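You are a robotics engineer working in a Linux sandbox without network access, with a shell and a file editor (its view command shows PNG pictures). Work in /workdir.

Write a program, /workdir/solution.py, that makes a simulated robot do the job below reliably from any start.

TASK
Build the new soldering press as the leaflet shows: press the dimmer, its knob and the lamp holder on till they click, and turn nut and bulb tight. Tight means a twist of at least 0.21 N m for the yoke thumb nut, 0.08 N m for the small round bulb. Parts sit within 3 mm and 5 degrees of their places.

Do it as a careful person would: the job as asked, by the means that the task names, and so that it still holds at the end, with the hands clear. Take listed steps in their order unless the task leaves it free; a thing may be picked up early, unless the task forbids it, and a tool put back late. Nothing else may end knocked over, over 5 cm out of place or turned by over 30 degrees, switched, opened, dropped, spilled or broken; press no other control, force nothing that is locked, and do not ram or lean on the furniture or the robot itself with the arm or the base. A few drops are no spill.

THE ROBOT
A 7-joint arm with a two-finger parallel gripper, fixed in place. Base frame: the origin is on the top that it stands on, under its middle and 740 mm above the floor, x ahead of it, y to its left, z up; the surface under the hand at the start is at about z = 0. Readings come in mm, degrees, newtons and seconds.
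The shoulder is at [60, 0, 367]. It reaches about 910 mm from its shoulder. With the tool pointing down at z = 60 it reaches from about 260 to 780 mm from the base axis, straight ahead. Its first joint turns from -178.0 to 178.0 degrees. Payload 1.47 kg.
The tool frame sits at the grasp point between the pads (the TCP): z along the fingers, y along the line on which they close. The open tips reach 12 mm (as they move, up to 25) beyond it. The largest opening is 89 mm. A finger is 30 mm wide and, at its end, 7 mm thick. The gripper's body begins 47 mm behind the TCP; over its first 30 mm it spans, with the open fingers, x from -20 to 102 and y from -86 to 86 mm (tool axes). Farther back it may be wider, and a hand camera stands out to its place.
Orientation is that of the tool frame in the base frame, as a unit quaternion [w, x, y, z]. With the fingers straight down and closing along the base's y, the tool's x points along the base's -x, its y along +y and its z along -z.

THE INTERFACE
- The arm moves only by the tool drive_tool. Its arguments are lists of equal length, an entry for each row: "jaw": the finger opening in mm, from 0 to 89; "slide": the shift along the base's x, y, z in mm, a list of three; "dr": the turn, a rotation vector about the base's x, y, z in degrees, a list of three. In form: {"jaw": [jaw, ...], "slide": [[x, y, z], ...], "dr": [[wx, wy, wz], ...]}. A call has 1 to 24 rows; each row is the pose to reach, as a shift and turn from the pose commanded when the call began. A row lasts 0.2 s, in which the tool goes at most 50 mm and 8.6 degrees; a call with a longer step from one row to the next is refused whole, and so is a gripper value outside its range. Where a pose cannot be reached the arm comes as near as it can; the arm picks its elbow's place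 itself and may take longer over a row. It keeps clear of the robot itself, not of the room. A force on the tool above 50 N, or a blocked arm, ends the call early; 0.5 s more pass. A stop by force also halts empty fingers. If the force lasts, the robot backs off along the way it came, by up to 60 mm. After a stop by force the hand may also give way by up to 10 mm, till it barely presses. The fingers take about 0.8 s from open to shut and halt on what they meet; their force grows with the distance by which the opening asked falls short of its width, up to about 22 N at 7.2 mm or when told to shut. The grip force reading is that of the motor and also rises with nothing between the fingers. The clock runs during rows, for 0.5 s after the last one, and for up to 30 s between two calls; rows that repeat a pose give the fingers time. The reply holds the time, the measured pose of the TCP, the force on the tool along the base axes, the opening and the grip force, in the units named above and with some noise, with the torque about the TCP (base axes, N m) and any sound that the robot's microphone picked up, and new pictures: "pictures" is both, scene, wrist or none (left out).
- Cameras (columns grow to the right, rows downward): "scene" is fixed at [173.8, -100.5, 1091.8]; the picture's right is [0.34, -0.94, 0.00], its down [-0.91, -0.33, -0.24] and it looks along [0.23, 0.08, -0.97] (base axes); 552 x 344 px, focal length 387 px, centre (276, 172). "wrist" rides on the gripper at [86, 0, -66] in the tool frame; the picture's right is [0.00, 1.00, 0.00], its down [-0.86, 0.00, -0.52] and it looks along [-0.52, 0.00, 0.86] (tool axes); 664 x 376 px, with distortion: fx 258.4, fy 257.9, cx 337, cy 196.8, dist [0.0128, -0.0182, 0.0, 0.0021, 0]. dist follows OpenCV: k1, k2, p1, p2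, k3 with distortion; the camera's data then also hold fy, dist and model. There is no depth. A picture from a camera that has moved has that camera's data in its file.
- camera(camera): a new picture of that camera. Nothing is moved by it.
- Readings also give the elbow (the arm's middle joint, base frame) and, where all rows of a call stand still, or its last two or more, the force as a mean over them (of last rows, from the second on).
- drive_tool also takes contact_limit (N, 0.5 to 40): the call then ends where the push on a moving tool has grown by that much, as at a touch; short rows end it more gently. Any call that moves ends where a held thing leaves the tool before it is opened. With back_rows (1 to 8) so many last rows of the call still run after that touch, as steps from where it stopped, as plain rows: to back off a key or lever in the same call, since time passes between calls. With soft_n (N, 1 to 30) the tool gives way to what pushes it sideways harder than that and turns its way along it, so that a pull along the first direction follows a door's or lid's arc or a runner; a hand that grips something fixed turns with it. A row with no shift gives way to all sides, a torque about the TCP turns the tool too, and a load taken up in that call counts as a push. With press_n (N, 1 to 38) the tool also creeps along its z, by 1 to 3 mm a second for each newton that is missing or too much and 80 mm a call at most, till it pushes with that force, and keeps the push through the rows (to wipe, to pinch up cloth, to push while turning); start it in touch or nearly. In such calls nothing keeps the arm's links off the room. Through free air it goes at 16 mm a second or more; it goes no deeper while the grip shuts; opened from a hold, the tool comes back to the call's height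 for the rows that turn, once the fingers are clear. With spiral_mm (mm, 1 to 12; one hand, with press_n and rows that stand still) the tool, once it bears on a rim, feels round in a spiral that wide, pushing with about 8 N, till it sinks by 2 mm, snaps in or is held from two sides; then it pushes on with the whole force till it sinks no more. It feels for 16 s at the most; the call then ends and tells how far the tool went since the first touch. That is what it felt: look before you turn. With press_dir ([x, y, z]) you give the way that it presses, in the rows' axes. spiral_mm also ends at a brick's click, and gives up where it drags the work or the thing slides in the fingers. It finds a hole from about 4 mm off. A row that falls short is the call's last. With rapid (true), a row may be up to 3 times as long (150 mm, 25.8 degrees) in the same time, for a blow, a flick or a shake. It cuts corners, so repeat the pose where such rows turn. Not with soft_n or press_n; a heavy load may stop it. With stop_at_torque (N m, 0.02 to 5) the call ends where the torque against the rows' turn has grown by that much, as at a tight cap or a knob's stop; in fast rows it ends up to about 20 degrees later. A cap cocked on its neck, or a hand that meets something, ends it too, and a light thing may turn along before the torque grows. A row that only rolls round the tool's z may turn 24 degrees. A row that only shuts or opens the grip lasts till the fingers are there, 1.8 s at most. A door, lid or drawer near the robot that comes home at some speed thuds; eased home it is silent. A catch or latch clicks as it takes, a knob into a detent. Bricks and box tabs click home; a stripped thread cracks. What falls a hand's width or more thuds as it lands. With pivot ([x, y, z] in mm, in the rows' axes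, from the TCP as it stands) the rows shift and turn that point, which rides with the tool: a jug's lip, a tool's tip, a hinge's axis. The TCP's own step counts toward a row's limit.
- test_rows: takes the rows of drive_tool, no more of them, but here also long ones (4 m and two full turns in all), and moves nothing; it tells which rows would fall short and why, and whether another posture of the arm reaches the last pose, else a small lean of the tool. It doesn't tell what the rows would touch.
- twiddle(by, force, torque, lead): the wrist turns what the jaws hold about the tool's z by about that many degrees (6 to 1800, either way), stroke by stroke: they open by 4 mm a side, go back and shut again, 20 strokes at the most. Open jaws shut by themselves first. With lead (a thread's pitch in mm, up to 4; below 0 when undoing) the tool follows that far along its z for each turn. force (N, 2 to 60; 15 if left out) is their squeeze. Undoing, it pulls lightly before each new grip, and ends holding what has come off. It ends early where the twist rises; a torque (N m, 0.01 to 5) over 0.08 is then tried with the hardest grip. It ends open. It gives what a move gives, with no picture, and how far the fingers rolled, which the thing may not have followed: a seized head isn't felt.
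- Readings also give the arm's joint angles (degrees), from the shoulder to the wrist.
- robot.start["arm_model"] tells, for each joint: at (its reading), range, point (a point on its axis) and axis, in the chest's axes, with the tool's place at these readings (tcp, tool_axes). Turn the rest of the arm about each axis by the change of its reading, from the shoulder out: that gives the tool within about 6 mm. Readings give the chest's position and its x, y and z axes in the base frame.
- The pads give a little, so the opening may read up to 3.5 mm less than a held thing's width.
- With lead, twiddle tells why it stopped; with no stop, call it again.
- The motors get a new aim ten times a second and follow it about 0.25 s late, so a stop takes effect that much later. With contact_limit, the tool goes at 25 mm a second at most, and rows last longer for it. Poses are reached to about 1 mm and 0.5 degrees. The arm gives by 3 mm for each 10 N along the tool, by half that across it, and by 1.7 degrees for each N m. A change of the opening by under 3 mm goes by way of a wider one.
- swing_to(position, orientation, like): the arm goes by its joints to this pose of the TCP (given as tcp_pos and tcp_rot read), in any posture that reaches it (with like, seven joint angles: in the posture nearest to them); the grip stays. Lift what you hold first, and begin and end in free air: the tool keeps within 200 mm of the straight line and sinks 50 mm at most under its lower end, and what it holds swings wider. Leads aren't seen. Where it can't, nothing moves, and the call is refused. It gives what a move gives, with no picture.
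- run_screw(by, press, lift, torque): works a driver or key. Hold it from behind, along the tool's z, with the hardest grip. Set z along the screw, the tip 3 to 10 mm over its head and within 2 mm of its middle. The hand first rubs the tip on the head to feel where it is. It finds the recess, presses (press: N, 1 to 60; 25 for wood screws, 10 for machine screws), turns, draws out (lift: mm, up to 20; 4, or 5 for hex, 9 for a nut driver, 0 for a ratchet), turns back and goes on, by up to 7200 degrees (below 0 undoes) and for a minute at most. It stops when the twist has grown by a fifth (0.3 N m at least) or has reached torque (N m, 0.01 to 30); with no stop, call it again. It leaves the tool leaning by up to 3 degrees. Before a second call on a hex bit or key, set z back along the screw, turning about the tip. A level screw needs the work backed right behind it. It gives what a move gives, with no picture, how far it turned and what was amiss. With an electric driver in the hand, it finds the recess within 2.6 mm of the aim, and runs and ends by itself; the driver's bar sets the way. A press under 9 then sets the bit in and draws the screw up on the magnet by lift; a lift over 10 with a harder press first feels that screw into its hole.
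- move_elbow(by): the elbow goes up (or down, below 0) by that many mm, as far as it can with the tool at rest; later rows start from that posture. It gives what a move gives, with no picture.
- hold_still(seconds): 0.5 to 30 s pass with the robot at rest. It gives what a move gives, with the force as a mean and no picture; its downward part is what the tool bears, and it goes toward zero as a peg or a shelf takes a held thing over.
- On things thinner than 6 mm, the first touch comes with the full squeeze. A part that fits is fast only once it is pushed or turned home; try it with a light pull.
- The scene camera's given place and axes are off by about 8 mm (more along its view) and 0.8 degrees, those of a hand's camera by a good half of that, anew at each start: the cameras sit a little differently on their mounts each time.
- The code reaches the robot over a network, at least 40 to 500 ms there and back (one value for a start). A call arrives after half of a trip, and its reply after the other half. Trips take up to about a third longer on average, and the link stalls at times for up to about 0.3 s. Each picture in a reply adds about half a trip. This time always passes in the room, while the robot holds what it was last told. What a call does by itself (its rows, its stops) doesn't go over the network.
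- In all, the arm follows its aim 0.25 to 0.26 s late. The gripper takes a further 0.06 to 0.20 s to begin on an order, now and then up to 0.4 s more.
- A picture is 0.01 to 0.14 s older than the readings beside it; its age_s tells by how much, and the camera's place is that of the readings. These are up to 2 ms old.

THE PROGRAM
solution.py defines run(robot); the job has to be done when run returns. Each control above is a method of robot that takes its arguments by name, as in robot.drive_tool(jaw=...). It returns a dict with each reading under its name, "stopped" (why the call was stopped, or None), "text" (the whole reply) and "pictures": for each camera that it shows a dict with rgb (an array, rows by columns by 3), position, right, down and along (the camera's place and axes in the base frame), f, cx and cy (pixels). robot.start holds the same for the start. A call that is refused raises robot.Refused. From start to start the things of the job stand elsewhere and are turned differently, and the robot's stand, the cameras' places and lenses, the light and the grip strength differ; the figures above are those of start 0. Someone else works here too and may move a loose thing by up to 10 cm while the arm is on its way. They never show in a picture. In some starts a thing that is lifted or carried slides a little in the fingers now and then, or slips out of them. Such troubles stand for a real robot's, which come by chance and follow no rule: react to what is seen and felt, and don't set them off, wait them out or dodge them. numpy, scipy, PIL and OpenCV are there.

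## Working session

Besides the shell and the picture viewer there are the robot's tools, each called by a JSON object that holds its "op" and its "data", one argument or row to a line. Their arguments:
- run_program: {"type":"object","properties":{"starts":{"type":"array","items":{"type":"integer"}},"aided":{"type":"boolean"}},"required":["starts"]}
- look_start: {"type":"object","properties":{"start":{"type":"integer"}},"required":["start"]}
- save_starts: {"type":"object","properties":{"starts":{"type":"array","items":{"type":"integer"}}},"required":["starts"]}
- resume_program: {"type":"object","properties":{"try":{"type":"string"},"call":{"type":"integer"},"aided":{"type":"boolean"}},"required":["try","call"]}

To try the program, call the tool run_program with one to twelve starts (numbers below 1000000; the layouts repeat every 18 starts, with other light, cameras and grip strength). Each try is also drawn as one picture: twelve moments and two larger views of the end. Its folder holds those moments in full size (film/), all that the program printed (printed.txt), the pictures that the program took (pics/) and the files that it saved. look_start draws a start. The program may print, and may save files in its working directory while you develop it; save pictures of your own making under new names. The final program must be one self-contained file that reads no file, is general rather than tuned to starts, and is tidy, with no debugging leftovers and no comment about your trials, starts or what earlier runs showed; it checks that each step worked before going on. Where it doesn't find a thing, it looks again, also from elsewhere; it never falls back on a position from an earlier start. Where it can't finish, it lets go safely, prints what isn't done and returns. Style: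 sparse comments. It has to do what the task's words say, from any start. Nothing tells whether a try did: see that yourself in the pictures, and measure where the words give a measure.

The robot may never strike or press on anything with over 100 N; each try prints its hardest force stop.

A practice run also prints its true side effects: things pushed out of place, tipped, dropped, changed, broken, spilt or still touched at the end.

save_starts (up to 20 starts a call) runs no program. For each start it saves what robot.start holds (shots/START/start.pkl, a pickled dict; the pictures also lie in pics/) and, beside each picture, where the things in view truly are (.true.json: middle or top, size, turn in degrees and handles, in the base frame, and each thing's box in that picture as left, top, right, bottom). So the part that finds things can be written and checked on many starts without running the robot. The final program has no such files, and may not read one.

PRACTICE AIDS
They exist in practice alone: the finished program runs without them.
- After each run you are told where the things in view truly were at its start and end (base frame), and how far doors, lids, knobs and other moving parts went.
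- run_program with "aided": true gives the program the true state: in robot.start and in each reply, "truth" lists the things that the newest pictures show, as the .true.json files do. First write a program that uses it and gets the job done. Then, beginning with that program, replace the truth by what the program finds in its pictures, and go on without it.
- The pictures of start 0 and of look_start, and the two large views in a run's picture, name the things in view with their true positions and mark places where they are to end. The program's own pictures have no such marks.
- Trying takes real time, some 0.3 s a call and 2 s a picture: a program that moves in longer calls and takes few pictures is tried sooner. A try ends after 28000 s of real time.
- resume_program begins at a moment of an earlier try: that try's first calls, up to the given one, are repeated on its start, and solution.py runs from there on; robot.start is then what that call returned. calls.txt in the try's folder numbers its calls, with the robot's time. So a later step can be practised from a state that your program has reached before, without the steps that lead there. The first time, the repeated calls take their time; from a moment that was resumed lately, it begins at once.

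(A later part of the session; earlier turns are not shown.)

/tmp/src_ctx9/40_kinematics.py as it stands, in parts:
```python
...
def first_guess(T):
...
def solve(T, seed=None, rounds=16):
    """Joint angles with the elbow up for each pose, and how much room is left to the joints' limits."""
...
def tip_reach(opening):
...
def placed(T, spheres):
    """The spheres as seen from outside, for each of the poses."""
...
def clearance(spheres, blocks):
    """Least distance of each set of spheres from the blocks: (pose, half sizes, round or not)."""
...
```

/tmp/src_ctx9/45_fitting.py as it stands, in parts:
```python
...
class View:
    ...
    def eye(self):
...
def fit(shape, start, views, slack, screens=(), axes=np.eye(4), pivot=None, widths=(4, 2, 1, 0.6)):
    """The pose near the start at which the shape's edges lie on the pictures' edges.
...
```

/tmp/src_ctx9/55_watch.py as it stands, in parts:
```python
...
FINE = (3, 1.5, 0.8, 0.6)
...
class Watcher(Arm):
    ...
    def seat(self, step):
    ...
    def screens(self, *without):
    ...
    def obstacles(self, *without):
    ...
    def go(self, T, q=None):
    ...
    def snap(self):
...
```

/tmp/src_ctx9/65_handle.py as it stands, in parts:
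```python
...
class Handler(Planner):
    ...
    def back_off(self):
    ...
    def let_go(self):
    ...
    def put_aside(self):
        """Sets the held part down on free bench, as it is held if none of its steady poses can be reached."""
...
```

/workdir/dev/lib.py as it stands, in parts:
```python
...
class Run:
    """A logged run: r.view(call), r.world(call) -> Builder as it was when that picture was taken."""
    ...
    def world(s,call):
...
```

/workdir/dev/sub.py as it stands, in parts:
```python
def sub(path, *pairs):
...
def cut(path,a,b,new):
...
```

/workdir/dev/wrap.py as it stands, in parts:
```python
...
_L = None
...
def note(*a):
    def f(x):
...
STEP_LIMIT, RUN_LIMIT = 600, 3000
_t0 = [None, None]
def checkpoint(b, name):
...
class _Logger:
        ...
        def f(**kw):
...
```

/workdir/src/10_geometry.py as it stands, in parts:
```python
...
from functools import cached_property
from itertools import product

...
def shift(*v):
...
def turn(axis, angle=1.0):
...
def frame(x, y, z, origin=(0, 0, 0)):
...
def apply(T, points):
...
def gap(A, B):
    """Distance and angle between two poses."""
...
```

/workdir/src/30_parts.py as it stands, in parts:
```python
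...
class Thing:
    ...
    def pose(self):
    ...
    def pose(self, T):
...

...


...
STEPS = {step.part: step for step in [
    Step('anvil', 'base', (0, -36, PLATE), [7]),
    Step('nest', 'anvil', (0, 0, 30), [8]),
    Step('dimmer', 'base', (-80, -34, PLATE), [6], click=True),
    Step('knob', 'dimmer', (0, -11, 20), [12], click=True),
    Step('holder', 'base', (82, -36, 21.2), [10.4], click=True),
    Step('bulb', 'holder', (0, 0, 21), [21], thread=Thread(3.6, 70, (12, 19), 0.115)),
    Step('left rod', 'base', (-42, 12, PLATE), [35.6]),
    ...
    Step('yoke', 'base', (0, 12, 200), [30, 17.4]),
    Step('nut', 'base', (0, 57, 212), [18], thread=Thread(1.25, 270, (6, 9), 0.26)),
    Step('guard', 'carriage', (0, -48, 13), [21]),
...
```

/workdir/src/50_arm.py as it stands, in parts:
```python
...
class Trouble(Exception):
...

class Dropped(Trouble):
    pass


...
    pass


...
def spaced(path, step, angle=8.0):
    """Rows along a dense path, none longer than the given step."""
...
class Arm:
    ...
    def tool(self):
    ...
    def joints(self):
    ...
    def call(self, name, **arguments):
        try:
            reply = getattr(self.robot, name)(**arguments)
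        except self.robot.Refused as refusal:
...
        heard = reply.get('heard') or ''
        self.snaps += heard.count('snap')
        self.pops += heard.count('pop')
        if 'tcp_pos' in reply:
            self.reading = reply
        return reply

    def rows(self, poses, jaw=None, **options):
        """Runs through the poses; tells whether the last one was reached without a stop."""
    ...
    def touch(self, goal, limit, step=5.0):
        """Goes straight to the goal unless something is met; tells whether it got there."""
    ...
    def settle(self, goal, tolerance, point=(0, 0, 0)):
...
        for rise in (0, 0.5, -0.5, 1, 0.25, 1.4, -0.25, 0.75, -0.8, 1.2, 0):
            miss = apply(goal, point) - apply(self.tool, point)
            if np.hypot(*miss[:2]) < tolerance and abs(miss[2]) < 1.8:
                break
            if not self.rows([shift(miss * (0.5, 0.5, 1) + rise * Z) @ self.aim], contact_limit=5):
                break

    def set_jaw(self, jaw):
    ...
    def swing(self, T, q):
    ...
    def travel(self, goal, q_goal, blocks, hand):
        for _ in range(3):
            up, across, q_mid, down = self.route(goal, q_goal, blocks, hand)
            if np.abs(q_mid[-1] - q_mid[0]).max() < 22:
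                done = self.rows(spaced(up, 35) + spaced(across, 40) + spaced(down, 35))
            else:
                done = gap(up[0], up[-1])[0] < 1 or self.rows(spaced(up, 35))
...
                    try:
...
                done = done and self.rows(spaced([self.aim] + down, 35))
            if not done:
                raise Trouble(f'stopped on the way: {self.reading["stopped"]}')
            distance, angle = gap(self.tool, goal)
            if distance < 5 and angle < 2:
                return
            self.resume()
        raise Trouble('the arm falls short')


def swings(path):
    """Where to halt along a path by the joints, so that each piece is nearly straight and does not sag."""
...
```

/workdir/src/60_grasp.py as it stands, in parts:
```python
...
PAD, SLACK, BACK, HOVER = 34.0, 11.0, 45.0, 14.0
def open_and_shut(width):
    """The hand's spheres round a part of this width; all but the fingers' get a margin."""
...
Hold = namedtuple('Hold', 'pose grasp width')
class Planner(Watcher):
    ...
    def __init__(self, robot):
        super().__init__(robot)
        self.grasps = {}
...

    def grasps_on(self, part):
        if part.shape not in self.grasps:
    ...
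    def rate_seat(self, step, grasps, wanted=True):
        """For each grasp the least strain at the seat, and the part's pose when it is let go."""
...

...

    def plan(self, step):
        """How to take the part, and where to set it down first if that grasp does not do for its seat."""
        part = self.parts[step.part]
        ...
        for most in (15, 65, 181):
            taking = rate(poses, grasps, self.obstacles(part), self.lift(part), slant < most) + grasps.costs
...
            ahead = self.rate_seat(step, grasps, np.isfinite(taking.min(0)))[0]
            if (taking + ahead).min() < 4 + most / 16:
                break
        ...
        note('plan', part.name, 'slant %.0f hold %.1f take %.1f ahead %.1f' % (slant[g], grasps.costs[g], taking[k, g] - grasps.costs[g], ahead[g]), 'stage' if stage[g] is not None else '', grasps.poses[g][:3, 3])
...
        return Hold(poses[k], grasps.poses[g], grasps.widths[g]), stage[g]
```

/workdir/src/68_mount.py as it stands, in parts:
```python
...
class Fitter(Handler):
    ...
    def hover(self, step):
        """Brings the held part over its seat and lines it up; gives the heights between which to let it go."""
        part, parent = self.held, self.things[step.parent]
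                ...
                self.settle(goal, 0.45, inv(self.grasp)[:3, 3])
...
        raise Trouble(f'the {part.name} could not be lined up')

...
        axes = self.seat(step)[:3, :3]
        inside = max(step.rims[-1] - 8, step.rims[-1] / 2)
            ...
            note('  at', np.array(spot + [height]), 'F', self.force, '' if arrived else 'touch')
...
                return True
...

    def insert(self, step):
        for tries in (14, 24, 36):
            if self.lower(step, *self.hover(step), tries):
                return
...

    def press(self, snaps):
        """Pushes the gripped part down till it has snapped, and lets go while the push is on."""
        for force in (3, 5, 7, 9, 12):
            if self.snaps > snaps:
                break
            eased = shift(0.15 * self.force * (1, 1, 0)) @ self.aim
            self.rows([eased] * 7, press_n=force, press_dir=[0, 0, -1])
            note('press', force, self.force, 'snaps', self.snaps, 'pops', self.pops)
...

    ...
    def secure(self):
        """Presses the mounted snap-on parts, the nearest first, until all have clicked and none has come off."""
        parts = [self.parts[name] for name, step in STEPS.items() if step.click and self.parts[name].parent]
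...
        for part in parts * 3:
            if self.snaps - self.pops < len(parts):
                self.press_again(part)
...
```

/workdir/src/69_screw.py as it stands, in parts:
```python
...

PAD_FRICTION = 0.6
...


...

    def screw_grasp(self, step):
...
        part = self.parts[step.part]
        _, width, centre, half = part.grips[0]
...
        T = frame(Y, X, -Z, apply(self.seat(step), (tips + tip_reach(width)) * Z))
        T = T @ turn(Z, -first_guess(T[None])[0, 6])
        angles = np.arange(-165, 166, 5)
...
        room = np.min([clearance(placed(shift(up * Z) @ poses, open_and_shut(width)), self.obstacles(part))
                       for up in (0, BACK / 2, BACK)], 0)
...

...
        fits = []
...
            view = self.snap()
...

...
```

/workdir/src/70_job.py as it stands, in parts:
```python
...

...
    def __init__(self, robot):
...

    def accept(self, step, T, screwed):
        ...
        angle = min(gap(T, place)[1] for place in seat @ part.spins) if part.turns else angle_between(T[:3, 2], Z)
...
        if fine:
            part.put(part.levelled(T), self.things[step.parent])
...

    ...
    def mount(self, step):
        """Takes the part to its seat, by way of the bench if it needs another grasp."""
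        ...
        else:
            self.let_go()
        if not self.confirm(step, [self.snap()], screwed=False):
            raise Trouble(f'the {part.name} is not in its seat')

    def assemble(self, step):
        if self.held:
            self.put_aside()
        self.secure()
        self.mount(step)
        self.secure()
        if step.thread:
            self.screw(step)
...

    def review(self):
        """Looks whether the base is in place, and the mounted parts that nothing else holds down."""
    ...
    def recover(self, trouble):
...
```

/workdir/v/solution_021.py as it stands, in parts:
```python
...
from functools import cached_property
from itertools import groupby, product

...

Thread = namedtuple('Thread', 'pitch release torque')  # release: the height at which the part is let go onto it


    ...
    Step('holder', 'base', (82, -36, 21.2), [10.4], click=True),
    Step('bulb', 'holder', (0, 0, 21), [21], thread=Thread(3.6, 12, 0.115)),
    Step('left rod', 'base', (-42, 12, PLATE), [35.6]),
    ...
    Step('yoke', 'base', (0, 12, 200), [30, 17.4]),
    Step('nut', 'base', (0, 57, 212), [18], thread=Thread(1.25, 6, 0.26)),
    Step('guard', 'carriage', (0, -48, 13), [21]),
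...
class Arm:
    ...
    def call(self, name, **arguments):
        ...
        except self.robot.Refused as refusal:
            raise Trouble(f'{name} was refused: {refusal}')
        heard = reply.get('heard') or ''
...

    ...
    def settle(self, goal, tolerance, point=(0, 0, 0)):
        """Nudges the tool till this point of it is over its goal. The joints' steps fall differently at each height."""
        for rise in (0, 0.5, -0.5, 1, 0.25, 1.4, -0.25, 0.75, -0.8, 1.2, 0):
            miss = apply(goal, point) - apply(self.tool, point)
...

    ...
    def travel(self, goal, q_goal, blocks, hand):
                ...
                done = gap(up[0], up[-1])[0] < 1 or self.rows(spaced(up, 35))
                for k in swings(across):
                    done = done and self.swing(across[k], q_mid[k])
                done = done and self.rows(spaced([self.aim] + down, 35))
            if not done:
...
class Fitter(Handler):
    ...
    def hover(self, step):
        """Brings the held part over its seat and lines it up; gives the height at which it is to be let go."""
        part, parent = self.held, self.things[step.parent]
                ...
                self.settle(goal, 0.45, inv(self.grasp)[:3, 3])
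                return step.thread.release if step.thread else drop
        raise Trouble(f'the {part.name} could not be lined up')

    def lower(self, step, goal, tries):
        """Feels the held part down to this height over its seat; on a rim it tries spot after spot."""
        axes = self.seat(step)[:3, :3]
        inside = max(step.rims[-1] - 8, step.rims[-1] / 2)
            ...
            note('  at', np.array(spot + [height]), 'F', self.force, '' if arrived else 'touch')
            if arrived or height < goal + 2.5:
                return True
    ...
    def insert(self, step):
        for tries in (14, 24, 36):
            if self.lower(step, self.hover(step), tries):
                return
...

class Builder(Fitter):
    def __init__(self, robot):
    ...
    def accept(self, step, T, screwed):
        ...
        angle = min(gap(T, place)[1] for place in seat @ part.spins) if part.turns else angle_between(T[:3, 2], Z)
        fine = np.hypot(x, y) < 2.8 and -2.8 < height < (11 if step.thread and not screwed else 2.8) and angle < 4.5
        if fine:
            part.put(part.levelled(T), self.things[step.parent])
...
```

View /workdir/start0/pics/000_scene.png

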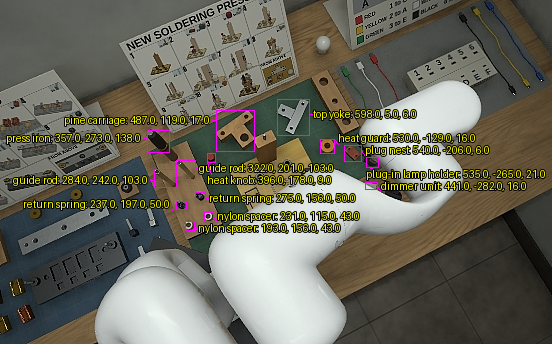

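```bash
cd /workdir; cp -r src /tmp/src_ctx9
cat > /tmp/p1.py <<'E'
exec(open('/workdir/dev/sub.py').read())
sub('src/30_parts.py',
('''Thread = namedtuple('Thread', 'pitch release torque')  # release: the height at which the part is let go onto it
''','''# stroke: the turn per grip. release: the heights between which the part may be let go onto the thread.
Thread = namedtuple('Thread', 'pitch stroke release torque')
'''),
("Thread(3.6, 12, 0.115)","Thread(3.6, 70, (12, 19), 0.115)"),
("Thread(1.25, 6, 0.26)","Thread(1.25, 270, (6, 9), 0.26)"))

sub('src/50_arm.py',
('''class Dropped(Trouble):
    pass
''','''class Dropped(Trouble):
    pass


class Declined(Trouble):
    pass
'''),
("raise Trouble(f'{name} was refused: {refusal}')","raise Declined(f'{name} was refused: {refusal}')"),
('''                for k in swings(across):
                    done = done and self.swing(across[k], q_mid[k])
''','''                halts = swings(across)
                for first, last in zip([0] + halts, halts):
                    try:
                        done = done and self.swing(across[last], q_mid[last])
                    except Declined:
                        done = self.rows(spaced([self.aim] + across[first + 1:last + 1], 40))
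'''),
('''        """Nudges the tool till this point of it is over its goal. The joints' steps fall differently at each height."""
''','''        """Nudges the tool till this point of it is over its goal. The arm lands differently at each height."""
'''))

sub('src/60_grasp.py',
('''        self.grasps = {}

''','''        self.grasps = {}
        self.tried = []

'''),
('''    def plan(self, step):''','''    def staleness(self, T):
        """A cost for tool poses like those that were tried before, since a part is taken again after a failure."""
        weights = np.array([2, 2, 2, 1 / 12])
        return sum(2 * np.exp(-(((T - old) * weights) ** 2).sum((-2, -1))) for old in self.tried)

    def plan(self, step):'''),
('''            ahead = self.rate_seat(step, grasps, np.isfinite(taking.min(0)))[0]
''','''            taking += self.staleness(poses[:, None] @ grasps.poses)
            ahead = self.rate_seat(step, grasps, np.isfinite(taking.min(0)))[0]
'''),
('''        return Hold(poses[k], grasps.poses[g], grasps.widths[g]), stage[g]''',
'''        self.tried.append(poses[k] @ grasps.poses[g])
        return Hold(poses[k], grasps.poses[g], grasps.widths[g]), stage[g]'''))

sub('src/68_mount.py',
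("return step.thread.release if step.thread else drop","return step.thread.release if step.thread else (drop, drop + 2.5)"),
('''    def lower(self, step, goal, tries):
        """Feels the held part down to this height over its seat; on a rim it tries spot after spot."""
''','''    def lower(self, step, goal, enough, tries):
        """Feels the held part down to a height over its seat; on a rim it tries spot after spot."""
'''),
("if arrived or height < goal + 2.5:","if arrived or height < enough:"),
("self.lower(step, self.hover(step), tries)","self.lower(step, *self.hover(step), tries)"),
("gives the height at which it is to be let go.","gives the heights between which to let it go."),
('''        for force in (3, 5, 7, 9, 12):
''','''        for force in (3, 5, 7, 9, 12):
            if self.snaps > snaps:
                break
'''),
('''            if self.snaps > snaps:
                break
        self.let_go()
''','''        self.let_go()
'''),
('''        parts = [self.parts[name] for name, step in STEPS.items() if step.click and self.parts[name].parent]
        parts.sort(key=lambda part: np.linalg.norm((part.parent if part.parent in parts else part).middle
                                                   - self.tool[:3, 3]))
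''','''        parts = [self.parts[name] for name, step in STEPS.items() if step.click and self.parts[name].parent]
        parts = sorted(parts, key=lambda part: gap((part.parent if part.parent in parts else part).pose, self.tool)[0])
'''))
cut('src/68_mount.py','    def screw_grasp(self, step):',None,'')
sub('src/68_mount.py',("PAD_FRICTION = 0.6\n\n\n",""))
open('/workdir/src/69_screw.py','w').write('''# ---------------------------------------------------------------- screwing

PAD_FRICTION = 0.6
WRIST = np.eye(7)[6]


class Turner(Fitter):
    """The lamp holder comes off at a slight push on the bulb, so the tool has to roll closely round the thread."""

    def screw_grasp(self, step):
        """The tool's pose round a threaded part with the wrist at zero, its joints, and the wrist's free angles."""
        part = self.parts[step.part]
        _, width, centre, half = part.grips[0]
        tips = centre[2] - (half[2] or 8)
        T = frame(Y, X, -Z, apply(self.seat(step), (tips + tip_reach(width)) * Z))
        T = T @ turn(Z, -first_guess(T[None])[0, 6])
        angles = np.arange(-165, 166, 5)
        poses = np.array([T @ turn(Z, a) for a in angles])
        room = np.min([clearance(placed(shift(up * Z) @ poses, open_and_shut(width)), self.obstacles(part))
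                       for up in (0, BACK / 2, BACK)], 0)
        return T, solve(T)[0][0], angles[room > 2.5]

    def thread_axis(self, step, T, q, free):
        """Where the axis is. Pictures at opposite rolls cancel the errors of the camera's mount."""
        thing = self.parts.get(step.parent, self.parts[step.part])
        pairs = [(a, a + 180) for a in free if a + 180 in free]
        if not pairs:
            raise Trouble(f'there is no room to turn the {step.part}')
        fits = []
        for angle in sorted(pairs[len(pairs) // 2], key=lambda a: abs(a - self.joints[6])):
            self.go(shift(BACK * Z) @ T @ turn(Z, angle), q + angle * WRIST)
            view = self.snap()
            fits.append(max((fit(thing.shape, shift(h * Z) @ thing.pose, [view], (2, 2, 0.2, 0.05, 0.05, 0.05),
                                 self.screens(thing), widths=FINE) for h in (0, -3, -6)), key=lambda f: f.support))
        note('axis', *[x for f in fits for x in ('%.2f' % f.support, f.count, f.pose[:3, 3] - thing.pose[:3, 3])])
        if min(found.support for found in fits) < 0.3:
            raise Trouble(f'the {thing.name} is not in its place')
        return (fits[0].pose[:3, 3] + fits[1].pose[:3, 3]) / 2

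    def roll_to(self, aim, q):
        if not self.swing(aim, q):
            raise Trouble(f'stopped while turning: {self.reading["stopped"]}')

    def rehearse(self, goals):
        """Aims near the goals with which the arm lands on them. It lands alike for the same aim."""
        rng, best = np.random.default_rng(0), [(np.inf, goal) for goal, _ in goals]
        for _ in range(8):
            for k, (goal, q) in enumerate(goals):
                nudged = shift(*rng.uniform(-0.2, 0.2, 3)) @ goal @ turn(Z, rng.uniform(-2, 2))
                aim = best[k][1] if best[k][0] < 0.25 else nudged
                self.roll_to(aim, q)
                best[k] = min(best[k], (np.hypot(*(self.tool - goal)[:2, 3]), aim), key=lambda pair: pair[0])
            if max(miss for miss, _ in best) < 0.25:
                break
        note('rehearsed', _ + 1, ['%.2f' % miss for miss, aim in best])
        return [(aim, q) for (_, aim), (_, q) in zip(best, goals)]

    def side_force(self):
        return self.force @ self.tool[:3, 1]

    def pinch(self, force, widest):
        """Closes bit by bit on a fixed part; tells whether the grip got so hard before the part pushed to a side."""
        for jaw in np.arange(widest, self.width - 12, -1.3):
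            self.rows([self.aim] * 3, jaw)
            note('   jaw', jaw, self.opening, self.reading['grasp_force'], 'side %.2f' % self.side_force(), self.force)
            if abs(self.side_force()) > max(1.6, force / 2):
                return False
            if self.reading['grasp_force'] > force:
                break
        return True

    def felt_offset(self, axis):
        """How far from this axis, along the closing line, the pinched part is felt to be."""
        y, side = self.tool[:3, 1], self.side_force()
        loose = np.clip(self.opening - self.width, 0, 3) / 2
        return y * ((self.tool[:3, 3] - axis) @ y + side / 7 + np.sign(side) * loose)

    def twist(self):
        """The mean torque with which the part resists being turned clockwise."""
        twists = []
        while len(twists) < 2 or (len(twists) < 7 and np.mean(twists) > 0.02):
            twists.append(self.call('hold_still', seconds=0.5)['ft_torque'][2])
        return np.mean(twists)

    def stroke_ends(self, step):
        """The tool's poses and joints at the start and the end of a stroke."""
        T, q, free = self.screw_grasp(step)
        T[:2, 3] = self.thread_axis(step, T, q, free)[:2]
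        run = max(np.split(free, np.flatnonzero(np.diff(free) > 5) + 1), key=len)
        half = min(step.thread.stroke, run[-1] - run[0]) / 2
        return [(shift(-a * step.thread.pitch / 360 * Z) @ T @ turn(Z, run.mean() + a), q + (run.mean() + a) * WRIST)
                for a in (-half, half)]

    def tighten(self, step):
        """Turns the part down and tight in strokes. A light grip, which slips, limits the torque."""
        torque, pops = step.thread.torque, self.pops
        self.width = self.parts[step.part].grips[0][1]
        self.set_jaw(self.width + SLACK)
        ends = self.stroke_ends(step)
        self.go(shift(BACK * Z) @ ends[0][0], ends[0][1])
        if not self.touch(ends[0][0], 4):
            self.back_off()
            raise Trouble(f'the fingers met something at the {step.part}')
        firm = 1000 * torque / (PAD_FRICTION * self.width)
        force, jaw, twist, aims = firm / 3, self.width + 1.3, 0, None
        for count in range(24):
            aims = aims or self.rehearse(ends[::-1])[::-1]
            self.roll_to(*aims[0])
            note('  start', self.tool[:3, 3] - ends[0][0][:3, 3])
            centred = self.pinch(max(force, firm * count / 16), jaw)
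            if centred and self.pops == pops:
                jaw = self.jaw
                self.roll_to(*aims[1])
                twist = self.twist()
                note('turned', 'twist %.3f' % twist, self.reading['grasp_force'], 'side %.2f' % self.side_force(), self.force, self.tool[:3, 3] - ends[1][0][:3, 3])
                if twist > 0.3 * torque:
                    force = max(firm, self.reading['grasp_force'] + 1)
            if abs(self.side_force()) > max(1.6, force / 2):
                offset = shift(0.7 * self.felt_offset(ends[0][0][:3, 3]))
                note('  felt', offset[:3, 3])
                ends, aims = [(offset @ T, q) for T, q in ends], None
            self.set_jaw(self.width + SLACK)
            if twist > torque or self.pops > pops:
                break
        self.back_off()
        return twist > torque and self.pops == pops

    def screw(self, step):
        for _ in range(6):
            self.secure()
            if self.tighten(step):
                return
        raise Trouble(f'the {step.part} does not come tight')
''')
sub('src/10_geometry.py',("from itertools import groupby, product","from itertools import product"))
sub('src/70_job.py',
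("class Builder(Fitter):","class Builder(Turner):"),
('''        fine = np.hypot(x, y) < 2.8 and -2.8 < height < (11 if step.thread and not screwed else 2.8) and angle < 4.5
''','''        aside, above, askew = (4.5, 13, 10) if step.thread and not screwed else (2.8, 2.8, 4.5)
        fine = np.hypot(x, y) < aside and -2.8 < height < above and angle < askew
'''),
('''        self.mount(step)
        self.secure()
        if step.thread:''','''        if self.held:
            self.put_aside()
        self.secure()
        self.mount(step)
        self.secure()
        if step.thread:'''))
E
python /tmp/p1.py
cat > dev/skip.py <<'E'
SKIP = []
def _build(self):
    for name, step in STEPS.items():
        if name in SKIP or name in self.done: continue
        for attempt in range(3):
            checkpoint(self, name)
            try:
                self.assemble(step); break
            except Trouble as trouble:
                print(f'TROUBLE {name}: {trouble}')
                with suppress(Trouble): self.recover(trouble)
            except _Guard:
                if _L.t - _L.t0 > RUN_LIMIT: raise
                print('TROUBLE step time guard', name); _t0[0] = _L.t
                with suppress(Trouble):
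                    if self.held: self.put_aside()
                    else: self.set_jaw(self.width + SLACK); self.back_off()
                self.snaps = self.pops + 3
                break
    self.review()
Builder.build = _build
E
python dev/build.py skip; awk 'length>120 && !/note\(/' src/*.py
```

```text
2174 lines
```

```bash
cd /workdir; cat > /tmp/t1.py <<'E'
exec(open('/workdir/dev/lib.py').read())
for st in (7,0,12,3,14):
    r=Run(21,st)
    print([(m['name'],m['call']) for m in r.marks if m['kind']=='state'])
    c=[m['call'] for m in r.marks if m['kind']=='state' and m['name']=='bulb']
    if not c: continue
    b=r.world(c[0]+5)
    for n in ('bulb','nut'):
        T,q,free=b.screw_grasp(STEPS[n]); print(n,q,free.min(),free.max(),len(free),[ (a,a+180) for a in free if a+180 in free][::8])
    b.held=None
    t=time.time(); h,s=b.plan(STEPS['bulb']); h2,s=b.plan(STEPS['bulb']); print(time.time()-t, gap(h.pose@h.grasp,h2.pose@h2.grasp))
E
python /tmp/t1.py
```

```text
[('anvil', 33), ('nest', 78), ('dimmer', 109), ('knob', 144), ('holder', 209), ('bulb', 248), ('bulb', 419), ('bulb', 500)]
bulb [ 24.59  13.82  -0.   142.41  -0.    23.77   0.  ] -165 165 59 [(np.int64(-125), np.int64(55)), (np.int64(-85), np.int64(95)), (np.int64(-45), np.int64(135))]
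nut [ 18.11  14.57  -0.   113.27  -0.    52.16   0.  ] -165 165 67 [(np.int64(-165), np.int64(15)), (np.int64(-125), np.int64(55)), (np.int64(-85), np.int64(95)), (np.int64(-45), np.int64(135))]
0.46289730072021484 (np.float64(1.8386375490045967), np.float64(165.05740590215802))
[('anvil', 31), ('nest', 67), ('dimmer', 107), ('knob', 141), ('holder', 175), ('bulb', 209), ('bulb', 322), ('bulb', 415), ('bulb', 640)]
bulb [-15.26  11.12  -0.   146.65  -0.    22.23  -0.  ] -165 165 59 [(np.int64(-165), np.int64(15)), (np.int64(-125), np.int64(55)), (np.int64(-45), np.int64(135))]
nut [  3.31  -9.97   0.   142.87   0.    47.1    0.  ] -165 165 67 [(np.int64(-165), np.int64(15)), (np.int64(-125), np.int64(55)), (np.int64(-85), np.int64(95)), (np.int64(-45), np.int64(135))]
1.0927772521972656 (np.float64(0.941780014737185), np.float64(165.90934763373656))
[('anvil', 33), ('nest', 82), ('dimmer', 120), ('knob', 156), ('holder', 214), ('bulb', 251)]
bulb [-21.22  23.    -0.   127.5   -0.    29.5    0.  ] -165 165 59 [(np.int64(-165), np.int64(15)), (np.int64(-125), np.int64(55)), (np.int64(-45), np.int64(135))]
nut [ -6.1    3.21   0.   128.14   0.    48.65  -0.  ] -165 165 67 [(np.int64(-165), np.int64(15)), (np.int64(-125), np.int64(55)), (np.int64(-85), np.int64(95)), (np.int64(-45), np.int64(135))]
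0.38176727294921875 (np.float64(0.0), np.float64(180.00000000000003))
[('anvil', 34), ('nest', 71), ('nest', 92), ('dimmer', 140), ('knob', 182), ('holder', 254), ('bulb', 296), ('bulb', 468), ('bulb', 510), ('bulb', 543), ('bulb', 560), ('bulb', 577)]
bulb [-23.44  29.32   0.   116.57  -0.    34.11  -0.  ] -165 165 59 [(np.int64(-165), np.int64(15)), (np.int64(-85), np.int64(95)), (np.int64(-45), np.int64(135))]
nut [ -9.8   10.16   0.   119.24  -0.    50.61   0.  ] -165 165 67 [(np.int64(-165), np.int64(15)), (np.int64(-125), np.int64(55)), (np.int64(-85), np.int64(95)), (np.int64(-45), np.int64(135))]
1.127793312072754 (np.float64(1.3767902755371146), np.float64(167.01893927126338))
[('anvil', 33), ('anvil', 68), ('nest', 116), ('dimmer', 152), ('knob', 253), ('holder', 291), ('holder', 337), ('bulb', 377), ('bulb', 633)]
bulb [-28.77  27.12  -0.   120.47   0.    32.41  -0.  ] -165 165 60 [(np.int64(-165), np.int64(15)), (np.int64(-90), np.int64(90)), (np.int64(-50), np.int64(130))]
nut [-14.71   5.4    0.   125.51   0.    49.1    0.  ] -165 165 67 [(np.int64(-165), np.int64(15)), (np.int64(-125), np.int64(55)), (np.int64(-85), np.int64(95)), (np.int64(-45), np.int64(135))]
0.5117499828338623 (np.float64(0.0), np.float64(59.99999999999997))
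```

{"op": "run_program", "data": {
  "starts": [1,4,6,8,9,15],
  "aided": true
}}

```text
start 1: the program ran to its end; ended at 2526 s after 1527 calls; force stops 0; side effects: sp guard on the floor; sp iron on the floor; picture: runs/024_start1/film.png
truly, at the start (base frame, mm): pegged anvil middle [423.0, 245.0, 19.0], turned -123.0 degrees; plug nest middle [221.0, 64.0, 6.0], turned -156.0 degrees; guide rod middle [748.0, 254.0, 103.0], turned -131.0 degrees; nylon spacer middle [653.0, 336.0, 43.0], turned -131.0 degrees; return spring middle [699.0, 297.0, 50.0], turned -131.0 degrees; guide rod middle [712.0, 212.0, 103.0], turned -131.0 degrees; nylon spacer middle [617.0, 293.0, 43.0], turned -131.0 degrees; return spring middle [662.0, 254.0, 50.0], turned -131.0 degrees; pine carriage middle [681.0, 67.0, 17.0], turned -134.0 degrees; top yoke middle [584.0, -34.0, 6.0], turned -131.0 degrees; heat guard middle [243.0, -37.0, 16.0], turned -137.0 degrees; press iron middle [787.0, 184.0, 138.0], turned -131.0 degrees; yoke thumb nut middle [368.0, 196.0, 8.0], turned -32.0 degrees; dimmer unit middle [315.0, 156.0, 16.0], turned 24.0 degrees; heat knob middle [471.0, -59.0, 9.0], turned -144.0 degrees; plug-in lamp holder middle [562.0, -114.0, 21.0], turned 159.0 degrees
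truly, at the end (base frame, mm): pegged anvil middle [488.0, 156.0, 39.0], turned 45.0 degrees; plug nest middle [488.0, 156.0, 56.0], turned -135.0 degrees; guide rod middle [551.0, 151.0, 119.0], turned -31.0 degrees; nylon spacer middle [552.0, 151.0, 69.0], turned 178.0 degrees; return spring middle [552.0, 151.0, 102.0], turned -166.0 degrees; guide rod middle [491.0, 92.0, 119.0], turned -121.0 degrees; nylon spacer middle [492.0, 92.0, 69.0], turned -15.0 degrees; return spring middle [492.0, 91.0, 102.0], turned -45.0 degrees; pine carriage middle [501.0, 141.0, 138.0], turned -135.0 degrees; top yoke middle [538.0, 104.0, 206.0], turned -135.0 degrees; yoke thumb nut middle [553.0, 89.0, 220.0], turned 4.0 degrees; dimmer unit middle [546.0, 210.0, 36.0], turned -135.0 degrees; heat knob middle [538.0, 218.0, 49.0], turned 171.0 degrees; plug-in lamp holder middle [429.0, 98.0, 43.0], turned 4.0 degrees; small round bulb middle [429.0, 98.0, 80.0], turned 110.0 degrees; new press base middle [513.0, 130.0, 115.0], turned -135.0 degrees
wall 2064 cpu 214 calls 1528
seated? yoke score 0.86 support 0.53 n 505 [-0.4 0.6 0.3] tilt 0.2
Not done: bulb, nut, guard, iron

start 4: the program ran to its end; ended at 910 s after 644 calls; force stops 0; side effects: none; picture: runs/024_start4/film.png
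truly, at the start (base frame, mm): pegged anvil middle [54.0, -653.0, 19.0], turned -169.0 degrees; plug nest middle [256.0, -552.0, 6.0], turned -149.0 degrees; guide rod middle [331.0, -104.0, 103.0], turned -83.0 degrees; nylon spacer middle [207.0, -120.0, 43.0], turned -83.0 degrees; return spring middle [266.0, -112.0, 50.0], turned -83.0 degrees; guide rod middle [338.0, -159.0, 103.0], turned -83.0 degrees; nylon spacer middle [214.0, -175.0, 43.0], turned -83.0 degrees; return spring middle [273.0, -168.0, 50.0], turned -83.0 degrees; pine carriage middle [390.0, -320.0, 17.0], turned -139.0 degrees; top yoke middle [20.0, -396.0, 6.0], turned 0.0 degrees; heat guard middle [192.0, -675.0, 16.0], turned 174.0 degrees; press iron middle [408.0, -122.0, 138.0], turned -83.0 degrees; yoke thumb nut middle [346.0, -462.0, 8.0], turned -19.0 degrees; dimmer unit middle [174.0, -567.0, 16.0], turned -49.0 degrees; heat knob middle [366.0, -515.0, 9.0], turned -62.0 degrees; plug-in lamp holder middle [110.0, -481.0, 21.0], turned -91.0 degrees
truly, at the end (base frame, mm): pegged anvil middle [184.0, -395.0, 39.0], turned 90.0 degrees; plug nest middle [183.0, -395.0, 56.0], turned 90.0 degrees; guide rod middle [331.0, -104.0, 103.0], turned -83.0 degrees; nylon spacer middle [207.0, -120.0, 43.0], turned -83.0 degrees; return spring middle [266.0, -112.0, 50.0], turned -83.0 degrees; guide rod middle [338.0, -159.0, 103.0], turned -83.0 degrees; nylon spacer middle [214.0, -175.0, 43.0], turned -83.0 degrees; return spring middle [273.0, -168.0, 50.0], turned -83.0 degrees; pine carriage middle [390.0, -320.0, 17.0], turned -139.0 degrees; top yoke middle [20.0, -396.0, 6.0], turned 0.0 degrees; heat guard middle [192.0, -675.0, 16.0], turned 174.0 degrees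; press iron middle [408.0, -122.0, 138.0], turned -83.0 degrees; yoke thumb nut middle [346.0, -462.0, 8.0], turned -19.0 degrees; dimmer unit middle [186.0, -315.0, 36.0], turned -90.0 degrees; heat knob middle [175.0, -315.0, 49.0], turned 102.0 degrees; plug-in lamp holder middle [127.0, -454.0, 27.0], turned 120.0 degrees
wall 605 cpu 84 calls 645
, right rod, left spacer, right spacer, left spring, right spring, carriage, yoke, nut, guard, iron

start 6: the program ran to its end; ended at 2117 s after 1323 calls; force stops 0; side effects: none; picture: runs/024_start6/film.png
truly, at the start (base frame, mm): pegged anvil middle [55.0, -341.0, 19.0], turned 35.0 degrees; plug nest middle [231.0, -196.0, 6.0], turned 175.0 degrees; guide rod middle [338.0, -57.0, 103.0], turned -84.0 degrees; nylon spacer middle [214.0, -70.0, 43.0], turned -84.0 degrees; return spring middle [274.0, -64.0, 50.0], turned -84.0 degrees; guide rod middle [344.0, -113.0, 103.0], turned -84.0 degrees; nylon spacer middle [220.0, -126.0, 43.0], turned -84.0 degrees; return spring middle [279.0, -120.0, 50.0], turned -84.0 degrees; pine carriage middle [393.0, -265.0, 17.0], turned -107.0 degrees; top yoke middle [382.0, -472.0, 6.0], turned -169.0 degrees; heat guard middle [182.0, -500.0, 16.0], turned -67.0 degrees; press iron middle [416.0, -77.0, 138.0], turned -84.0 degrees; yoke thumb nut middle [71.0, -517.0, 8.0], turned -26.0 degrees; dimmer unit middle [23.0, -616.0, 16.0], turned -56.0 degrees; heat knob middle [497.0, -660.0, 9.0], turned 173.0 degrees; plug-in lamp holder middle [269.0, -643.0, 18.0], turned -7.0 degrees
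truly, at the end (base frame, mm): pegged anvil middle [186.0, -345.0, 39.0], turned 90.0 degrees; plug nest middle [186.0, -344.0, 56.0], turned 89.0 degrees; guide rod middle [234.0, -303.0, 119.0], turned -46.0 degrees; guide rod middle [233.0, -387.0, 119.0], turned -105.0 degrees; nylon spacer middle [234.0, -387.0, 69.0], turned -90.0 degrees; return spring middle [233.0, -386.0, 102.0], turned -120.0 degrees; pine carriage middle [205.0, -344.0, 138.0], turned -90.0 degrees; top yoke middle [257.0, -344.0, 206.0], turned -90.0 degrees; heat guard middle [185.0, -344.0, 151.0], turned -158.0 degrees; press iron middle [184.0, -345.0, 175.0], turned -135.0 degrees; yoke thumb nut middle [279.0, -345.0, 220.0], turned 141.0 degrees; dimmer unit middle [188.0, -265.0, 36.0], turned -90.0 degrees; heat knob middle [177.0, -265.0, 49.0], turned -97.0 degrees; plug-in lamp holder middle [186.0, -427.0, 43.0], turned 46.0 degrees; small round bulb middle [186.0, -427.0, 80.0], turned 108.0 degrees; new press base middle [222.0, -345.0, 115.0], turned -90.0 degrees
wall 2063 cpu 111 calls 1324

1320/2113s seated? iron score 0.74 support 0.49 n 214 [-0.9 -1.8 2.6] tilt 1.6
Not done: bulb, nut

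start 8: the program ran to its end; ended at 2078 s after 1219 calls; force stops 0; side effects: none; picture: runs/024_start8/film.png
truly, at the start (base frame, mm): pegged anvil middle [58.0, 343.0, 19.0], turned -24.0 degrees; plug nest middle [137.0, 430.0, 6.0], turned -57.0 degrees; guide rod middle [381.0, 634.0, 103.0], turned -99.0 degrees; nylon spacer middle [257.0, 654.0, 43.0], turned -99.0 degrees; return spring middle [317.0, 644.0, 50.0], turned -99.0 degrees; guide rod middle [372.0, 579.0, 103.0], turned -99.0 degrees; nylon spacer middle [249.0, 598.0, 43.0], turned -99.0 degrees; return spring middle [308.0, 589.0, 50.0], turned -99.0 degrees; pine carriage middle [462.0, 443.0, 17.0], turned -86.0 degrees; top yoke middle [419.0, 306.0, 6.0], turned -100.0 degrees; heat guard middle [132.0, 260.0, 16.0], turned 4.0 degrees; press iron middle [451.0, 595.0, 138.0], turned -99.0 degrees; yoke thumb nut middle [349.0, 190.0, 8.0], turned -38.0 degrees; dimmer unit middle [480.0, 193.0, 16.0], turned -139.0 degrees; heat knob middle [167.0, 162.0, 9.0], turned 93.0 degrees; plug-in lamp holder middle [433.0, 28.0, 21.0], turned -161.0 degrees
truly, at the end (base frame, mm): pegged anvil middle [236.0, 356.0, 39.0], turned 89.0 degrees; plug nest middle [236.0, 356.0, 56.0], turned -91.0 degrees; guide rod middle [285.0, 396.0, 119.0], turned 119.0 degrees; nylon spacer middle [285.0, 396.0, 69.0], turned 179.0 degrees; return spring middle [285.0, 396.0, 102.0], turned -162.0 degrees; guide rod middle [283.0, 312.0, 119.0], turned -106.0 degrees; pine carriage middle [256.0, 355.0, 138.0], turned -91.0 degrees; top yoke middle [308.0, 354.0, 206.0], turned -91.0 degrees; heat guard middle [236.0, 355.0, 151.0], turned 107.0 degrees; press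 iron middle [235.0, 356.0, 175.0], turned 29.0 degrees; yoke thumb nut middle [329.0, 353.0, 220.0], turned 140.0 degrees; dimmer unit middle [240.0, 435.0, 36.0], turned -91.0 degrees; heat knob middle [229.0, 436.0, 49.0], turned -164.0 degrees; plug-in lamp holder middle [234.0, 273.0, 43.0], turned 114.0 degrees; small round bulb middle [234.0, 273.0, 80.0], turned -20.0 degrees; new press base middle [272.0, 355.0, 115.0], turned -91.0 degrees
wall 1987 cpu 97 calls 1220
2
1216/2075s seated? iron score 0.82 support 0.57 n 170 [-0.5 1.9 1.2] tilt 0.4
Not done: bulb, nut

start 9: the program ran to its end; ended at 2165 s after 1288 calls; force stops 0; side effects: none; picture: runs/024_start9/film.png
truly, at the start (base frame, mm): pegged anvil middle [772.0, -105.0, 19.0], turned -35.0 degrees; plug nest middle [696.0, -200.0, 6.0], turned -27.0 degrees; guide rod middle [373.0, 149.0, 103.0], turned -41.0 degrees; nylon spacer middle [292.0, 55.0, 43.0], turned -41.0 degrees; return spring middle [331.0, 100.0, 50.0], turned -41.0 degrees; guide rod middle [416.0, 113.0, 103.0], turned -41.0 degrees; nylon spacer middle [334.0, 18.0, 43.0], turned -41.0 degrees; return spring middle [373.0, 64.0, 50.0], turned -41.0 degrees; pine carriage middle [575.0, 80.0, 17.0], turned -48.0 degrees; top yoke middle [659.0, -75.0, 6.0], turned 128.0 degrees; heat guard middle [534.0, -448.0, 16.0], turned 151.0 degrees; press iron middle [443.0, 188.0, 138.0], turned -41.0 degrees; yoke thumb nut middle [619.0, -253.0, 8.0], turned 119.0 degrees; dimmer unit middle [406.0, -270.0, 16.0], turned -57.0 degrees; heat knob middle [688.0, 11.0, 9.0], turned -76.0 degrees; plug-in lamp holder middle [582.0, -16.0, 18.0], turned 80.0 degrees
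truly, at the end (base frame, mm): pegged anvil middle [481.0, -148.0, 39.0], turned -45.0 degrees; plug nest middle [482.0, -148.0, 56.0], turned -45.0 degrees; guide rod middle [485.0, -85.0, 119.0], turned 15.0 degrees; nylon spacer middle [485.0, -84.0, 69.0], turned -150.0 degrees; return spring middle [485.0, -84.0, 102.0], turned -135.0 degrees; guide rod middle [544.0, -144.0, 119.0], turned -45.0 degrees; nylon spacer middle [545.0, -144.0, 69.0], turned -30.0 degrees; return spring middle [545.0, -144.0, 102.0], turned -180.0 degrees; pine carriage middle [495.0, -134.0, 138.0], turned -45.0 degrees; top yoke middle [532.0, -98.0, 206.0], turned -45.0 degrees; heat guard middle [480.0, -149.0, 151.0], turned 166.0 degrees; press iron middle [479.0, -149.0, 175.0], turned -120.0 degrees; yoke thumb nut middle [547.0, -82.0, 220.0], turned -136.0 degrees; dimmer unit middle [426.0, -90.0, 36.0], turned -46.0 degrees; heat knob middle [418.0, -98.0, 49.0], turned -122.0 degrees; plug-in lamp holder middle [539.0, -206.0, 43.0], turned -174.0 degrees
wall 1950 cpu 116 calls 1289
1
1285/2162s seated? iron score 1.01 support 0.76 n 244 [0.3 -2.1 1.1] tilt 1.7
Not done: bulb, nut

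start 15: the program ran to its end; ended at 877 s after 540 calls; force stops 0; side effects: none; picture: runs/024_start15/film.png
truly, at the start (base frame, mm): pegged anvil middle [364.0, -77.0, 19.0], turned 167.0 degrees; plug nest middle [238.0, -170.0, 6.0], turned -54.0 degrees; guide rod middle [716.0, -348.0, 103.0], turned 180.0 degrees; nylon spacer middle [717.0, -223.0, 43.0], turned 180.0 degrees; return spring middle [717.0, -283.0, 50.0], turned 180.0 degrees; guide rod middle [660.0, -348.0, 103.0], turned 180.0 degrees; nylon spacer middle [661.0, -223.0, 43.0], turned 180.0 degrees; return spring middle [661.0, -283.0, 50.0], turned 180.0 degrees; pine carriage middle [551.0, -411.0, 17.0], turned -177.0 degrees; top yoke middle [410.0, -439.0, 6.0], turned -103.0 degrees; heat guard middle [221.0, -282.0, 24.0], turned -176.0 degrees; press iron middle [688.0, -423.0, 138.0], turned 180.0 degrees; yoke thumb nut middle [350.0, -159.0, 8.0], turned 23.0 degrees; dimmer unit middle [296.0, -301.0, 16.0], turned 3.0 degrees; heat knob middle [307.0, -473.0, 9.0], turned 173.0 degrees; plug-in lamp holder middle [276.0, -392.0, 21.0], turned -152.0 degrees
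truly, at the end (base frame, mm): pegged anvil middle [455.0, -234.0, 39.0], turned 179.0 degrees; plug nest middle [456.0, -234.0, 56.0], turned 0.0 degrees; guide rod middle [716.0, -348.0, 103.0], turned 180.0 degrees; nylon spacer middle [717.0, -223.0, 43.0], turned 180.0 degrees; return spring middle [717.0, -283.0, 50.0], turned 180.0 degrees; guide rod middle [660.0, -348.0, 103.0], turned 180.0 degrees; nylon spacer middle [661.0, -223.0, 43.0], turned 180.0 degrees; return spring middle [661.0, -283.0, 50.0], turned 180.0 degrees; pine carriage middle [551.0, -411.0, 17.0], turned -177.0 degrees; top yoke middle [410.0, -439.0, 6.0], turned -103.0 degrees; heat guard middle [220.0, -282.0, 24.0], turned -176.0 degrees; press iron middle [688.0, -423.0, 138.0], turned 180.0 degrees; yoke thumb nut middle [350.0, -159.0, 8.0], turned 23.0 degrees; dimmer unit middle [535.0, -236.0, 36.0], turned -180.0 degrees; heat knob middle [535.0, -225.0, 49.0], turned 53.0 degrees; plug-in lamp holder middle [269.0, -302.0, 19.0], turned 178.0 degrees
wall 568 cpu 93 calls 541
, right rod, left spacer, right spacer, left spring, right spring, carriage, yoke, nut, guard, iron
```

```bash
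cd /workdir; for s in 1 4 6 8 9 15; do echo "--- $s"; grep -E "=====|TROUBLE|HEARD|STOP|Error|Trace" runs/024_start$s/notes.txt | sed -E 's/ in (drive_tool|swing_to|hold_still)//; s/===== //' | cut -c1-110 | tr '\n' ';'; echo; done
```

```text
--- 1
35/60s anvil;68/103s nest;99/148s dimmer;143/208s HEARD snap;149/214s knob;174/251s HEARD snap;180/256s holder;220/313s HEARD snap;227/322s bulb;294/419s HEARD pop;307/436s HEARD snap;354/512s STOP stopped in row 3: the held thing left the tool; the commanded pose is now the measured one;372/540s HEARD pop;386/558s HEARD snap;423/618s HEARD pop;436/635s HEARD snap;464/685s HEARD pop;481/706s HEARD snap;507/752s HEARD pop;522/771s HEARD snap;549/819s HEARD pop;TROUBLE bulb: the bulb does not come tight;551/822s bulb;562/837s HEARD snap;596/890s HEARD pop;610/909s HEARD snap;TROUBLE step time guard bulb;621/925s left rod;655/971s right rod;696/1026s left spacer;731/1081s right spacer;764/1138s left spring;805/1199s right spring;837/1252s carriage;879/1313s yoke;917/1363s nut;TROUBLE nut: the nut is no longer there;927/1375s nut;TROUBLE step time guard nut;1145/1971s guard;TROUBLE guard: the guard cannot be seated with this grasp;1192/2036s guard;TROUBLE guard: the guard cannot be seated with this grasp;1220/2072s guard;TROUBLE guard: the guard cannot be seated with this grasp;1247/2105s iron;1283/2159s HEARD thud, thud;TROUBLE iron: the iron is not in its seat;1293/2170s iron;TROUBLE iron: the iron is not to be seen;1393/2315s iron;TROUBLE iron: the iron is not to be seen;
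--- 4
37/79s anvil;69/125s nest;TROUBLE nest: the nest is not between the fingers;85/146s nest;148/226s dimmer;183/277s HEARD snap;190/286s knob;TROUBLE knob: the knob is no longer there;202/304s knob;244/364s HEARD snap, pop;259/384s HEARD snap;261/387s holder;296/434s HEARD snap;302/440s bulb;365/542s HEARD pop;378/560s HEARD snap;410/619s STOP the held thing left the tool; the commanded pose is now the measured one;TROUBLE bulb: stopped while turning: the held thing left the tool; the commanded pose is now the measured one;411/621s HEARD pop;456/678s bulb;TROUBLE bulb: the holder is no longer there;461/685s bulb;TROUBLE bulb: the holder is no longer there;464/688s left rod;TROUBLE left rod: the holder is not between the fingers;473/700s left rod;TROUBLE left rod: the holder is no longer there;476/703s left rod;TROUBLE left rod: the holder is no longer there;479/707s right rod;TROUBLE right rod: the holder is no longer there;482/710s right rod;TROUBLE right rod: the holder is no longer there;485/714s right rod;TROUBLE right rod: the holder is no longer there;488/717s left spacer;TROUBLE left spacer: the holder is no longer there;491/720s left spacer;TROUBLE left spacer: the holder is no longer there;494/724s left spacer;TROUBLE left spacer: the holder is no longer there;497/727s right spacer;TROUBLE right spacer: the holder is not between the fingers;506/739s right spacer;TROUBLE right spacer: the holder is not between the fingers;515/751s right spacer;TROUBLE right spacer: the holder is not between the fingers;524/764s left spring;TROUBLE left spring: the holder is no longer there;527/766s left spring;TROUBLE left spring: the holder is not between the fingers;536/779s left spring;TROUBLE left spring: the holder is not between the fingers;544/790s right spring;TROUBLE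 right spring: the holder is no longer there;547/793s right spring;TROUBLE right spring: the holder is no longer there;550/797s right spring;TROUBLE right spring: the holder is no longer there;553/800s carriage;TROUBLE carriage: the holder is no longer there;556/803s carriage;TROUBLE carriage: the holder is no longer there;559/807s carriage;TROUBLE carriage: the holder is not between the fingers;570/821s yoke;TROUBLE yoke: the holder is no longer there;573/824s yoke;TROUBLE yoke: the holder is not between the fingers;581/835s yoke;TROUBLE yoke: the holder is no longer there;584/838s nut;TROUBLE nut: the holder is no longer there;587/841s nut;TROUBLE nut: the holder is no longer there;590/844s nut;TROUBLE nut: the holder is no longer there;593/848s guard;TROUBLE guard: the holder is not between the fingers;602/860s guard;TROUBLE guard: the holder is no longer there;605/863s guard;TROUBLE guard: the holder is no longer there;608/866s iron;TROUBLE iron: the holder is no longer there;611/869s iron;TROUBLE iron: the holder is no longer there;614/872s iron;TROUBLE iron: the holder is no longer there;
--- 6
38/75s anvil;92/136s nest;130/180s dimmer;159/216s HEARD snap;165/222s knob;195/261s HEARD snap;201/267s holder;260/346s HEARD snap;272/358s bulb;339/454s HEARD pop;351/471s HEARD snap;378/517s STOP stopped in row 3: the held thing left the tool; the commanded pose is now the measured one;446/615s HEARD pop;461/632s HEARD snap;490/681s HEARD pop;501/694s HEARD snap;525/733s HEARD pop;539/750s HEARD snap;564/790s HEARD pop;575/805s HEARD snap;605/856s HEARD pop;TROUBLE bulb: the bulb does not come tight;609/862s bulb;617/873s HEARD snap;663/945s HEARD pop;TROUBLE step time guard bulb;676/961s left rod;711/1018s right rod;742/1059s left spacer;776/1110s right spacer;809/1158s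 left spring;847/1214s right spring;882/1269s carriage;917/1328s yoke;951/1377s nut;TROUBLE step time guard nut;1222/1985s guard;1260/2032s iron;
--- 8
34/55s anvil;71/100s nest;99/137s dimmer;124/174s HEARD snap;130/180s knob;165/230s HEARD snap, pop;179/247s HEARD snap;181/250s holder;207/286s HEARD snap;214/293s bulb;302/440s STOP stopped in row 3: the held thing left the tool; the commanded pose is now the measured one;320/468s HEARD pop;329/482s HEARD snap;381/574s HEARD pop;393/590s HEARD snap;429/657s HEARD pop;443/675s HEARD snap;477/738s HEARD pop;489/754s HEARD snap;525/822s HEARD pop;537/837s HEARD snap;TROUBLE step time guard bulb;569/897s left rod;603/954s right rod;638/1003s left spacer;674/1058s right spacer;716/1124s left spring;759/1178s HEARD thud;764/1183s right spring;804/1243s carriage;855/1321s yoke;880/1357s nut;TROUBLE step time guard nut;1136/1961s guard;1170/2010s iron;
--- 9
34/58s anvil;72/109s nest;112/159s dimmer;138/192s HEARD snap;145/200s knob;180/242s HEARD snap, pop;196/263s HEARD snap;198/266s holder;257/356s HEARD snap;263/362s bulb;318/441s HEARD pop;333/461s HEARD snap;368/524s HEARD pop;381/541s HEARD snap;415/601s HEARD pop;429/618s HEARD snap;496/732s HEARD pop;506/745s HEARD snap;539/804s STOP stopped in row 3: the held thing left the tool; the commanded pose is now the measured one;540/806s HEARD pop;559/831s HEARD snap;623/937s HEARD pop;TROUBLE bulb: the bulb does not come tight;627/942s bulb;637/954s HEARD snap;TROUBLE step time guard bulb;646/965s left rod;694/1027s right rod;729/1074s left spacer;763/1132s right spacer;811/1196s left spring;846/1256s right spring;880/1317s carriage;914/1378s yoke;946/1427s nut;TROUBLE step time guard nut;1184/2031s guard;1237/2093s iron;
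--- 15
35/70s anvil;81/143s nest;115/198s dimmer;148/252s HEARD snap;156/262s knob;TROUBLE knob: the knob is no longer there;168/280s knob;193/324s HEARD snap, pop;212/353s HEARD snap;214/356s holder;259/433s HEARD snap;266/443s bulb;327/546s HEARD pop;340/566s HEARD snap;370/625s STOP the held thing left the tool; the commanded pose is now the measured one;TROUBLE bulb: stopped while turning: the held thing left the tool; the commanded pose is now the measured one;371/627s HEARD pop;393/657s bulb;402/671s HEARD pop;403/674s HEARD snap;416/696s HEARD pop;TROUBLE bulb: the holder is no longer there;425/715s bulb;TROUBLE bulb: the holder is no longer there;428/719s left rod;TROUBLE left rod: the holder is no longer there;431/723s left rod;TROUBLE left rod: the holder is no longer there;434/726s left rod;TROUBLE left rod: the holder is no longer there;437/730s right rod;TROUBLE right rod: the holder is no longer there;440/734s right rod;TROUBLE right rod: the holder is no longer there;443/737s right rod;TROUBLE right rod: the holder is no longer there;446/741s left spacer;TROUBLE left spacer: the holder is no longer there;449/744s left spacer;TROUBLE left spacer: the holder is no longer there;452/748s left spacer;TROUBLE left spacer: the holder is no longer there;455/752s right spacer;TROUBLE right spacer: the holder is no longer there;458/755s right spacer;TROUBLE right spacer: the holder is no longer there;461/759s right spacer;TROUBLE right spacer: the holder is no longer there;464/763s left spring;TROUBLE left spring: the holder is no longer there;467/767s left spring;TROUBLE left spring: the holder is no longer there;470/770s left spring;TROUBLE left spring: the holder is no longer there;473/774s right spring;TROUBLE right spring: the holder is no longer there;476/778s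 right spring;TROUBLE right spring: the holder is no longer there;479/782s right spring;TROUBLE right spring: the holder is no longer there;482/786s carriage;TROUBLE carriage: the holder is no longer there;485/789s carriage;TROUBLE carriage: the holder is no longer there;488/793s carriage;TROUBLE carriage: the holder is no longer there;491/797s yoke;TROUBLE yoke: the holder is no longer there;494/801s yoke;TROUBLE yoke: the holder is no longer there;497/804s yoke;TROUBLE yoke: the holder is no longer there;500/808s nut;TROUBLE nut: the holder is no longer there;503/812s nut;TROUBLE nut: the holder is no longer there;506/816s nut;TROUBLE nut: the holder is no longer there;509/820s guard;TROUBLE guard: the holder is no longer there;512/823s guard;TROUBLE guard: the holder is no longer there;515/827s guard;TROUBLE guard: the holder is no longer there;518/831s iron;TROUBLE iron: the holder is no longer there;521/835s iron;TROUBLE iron: the holder is no longer there;524/838s iron;TROUBLE iron: the holder is no longer there;
```

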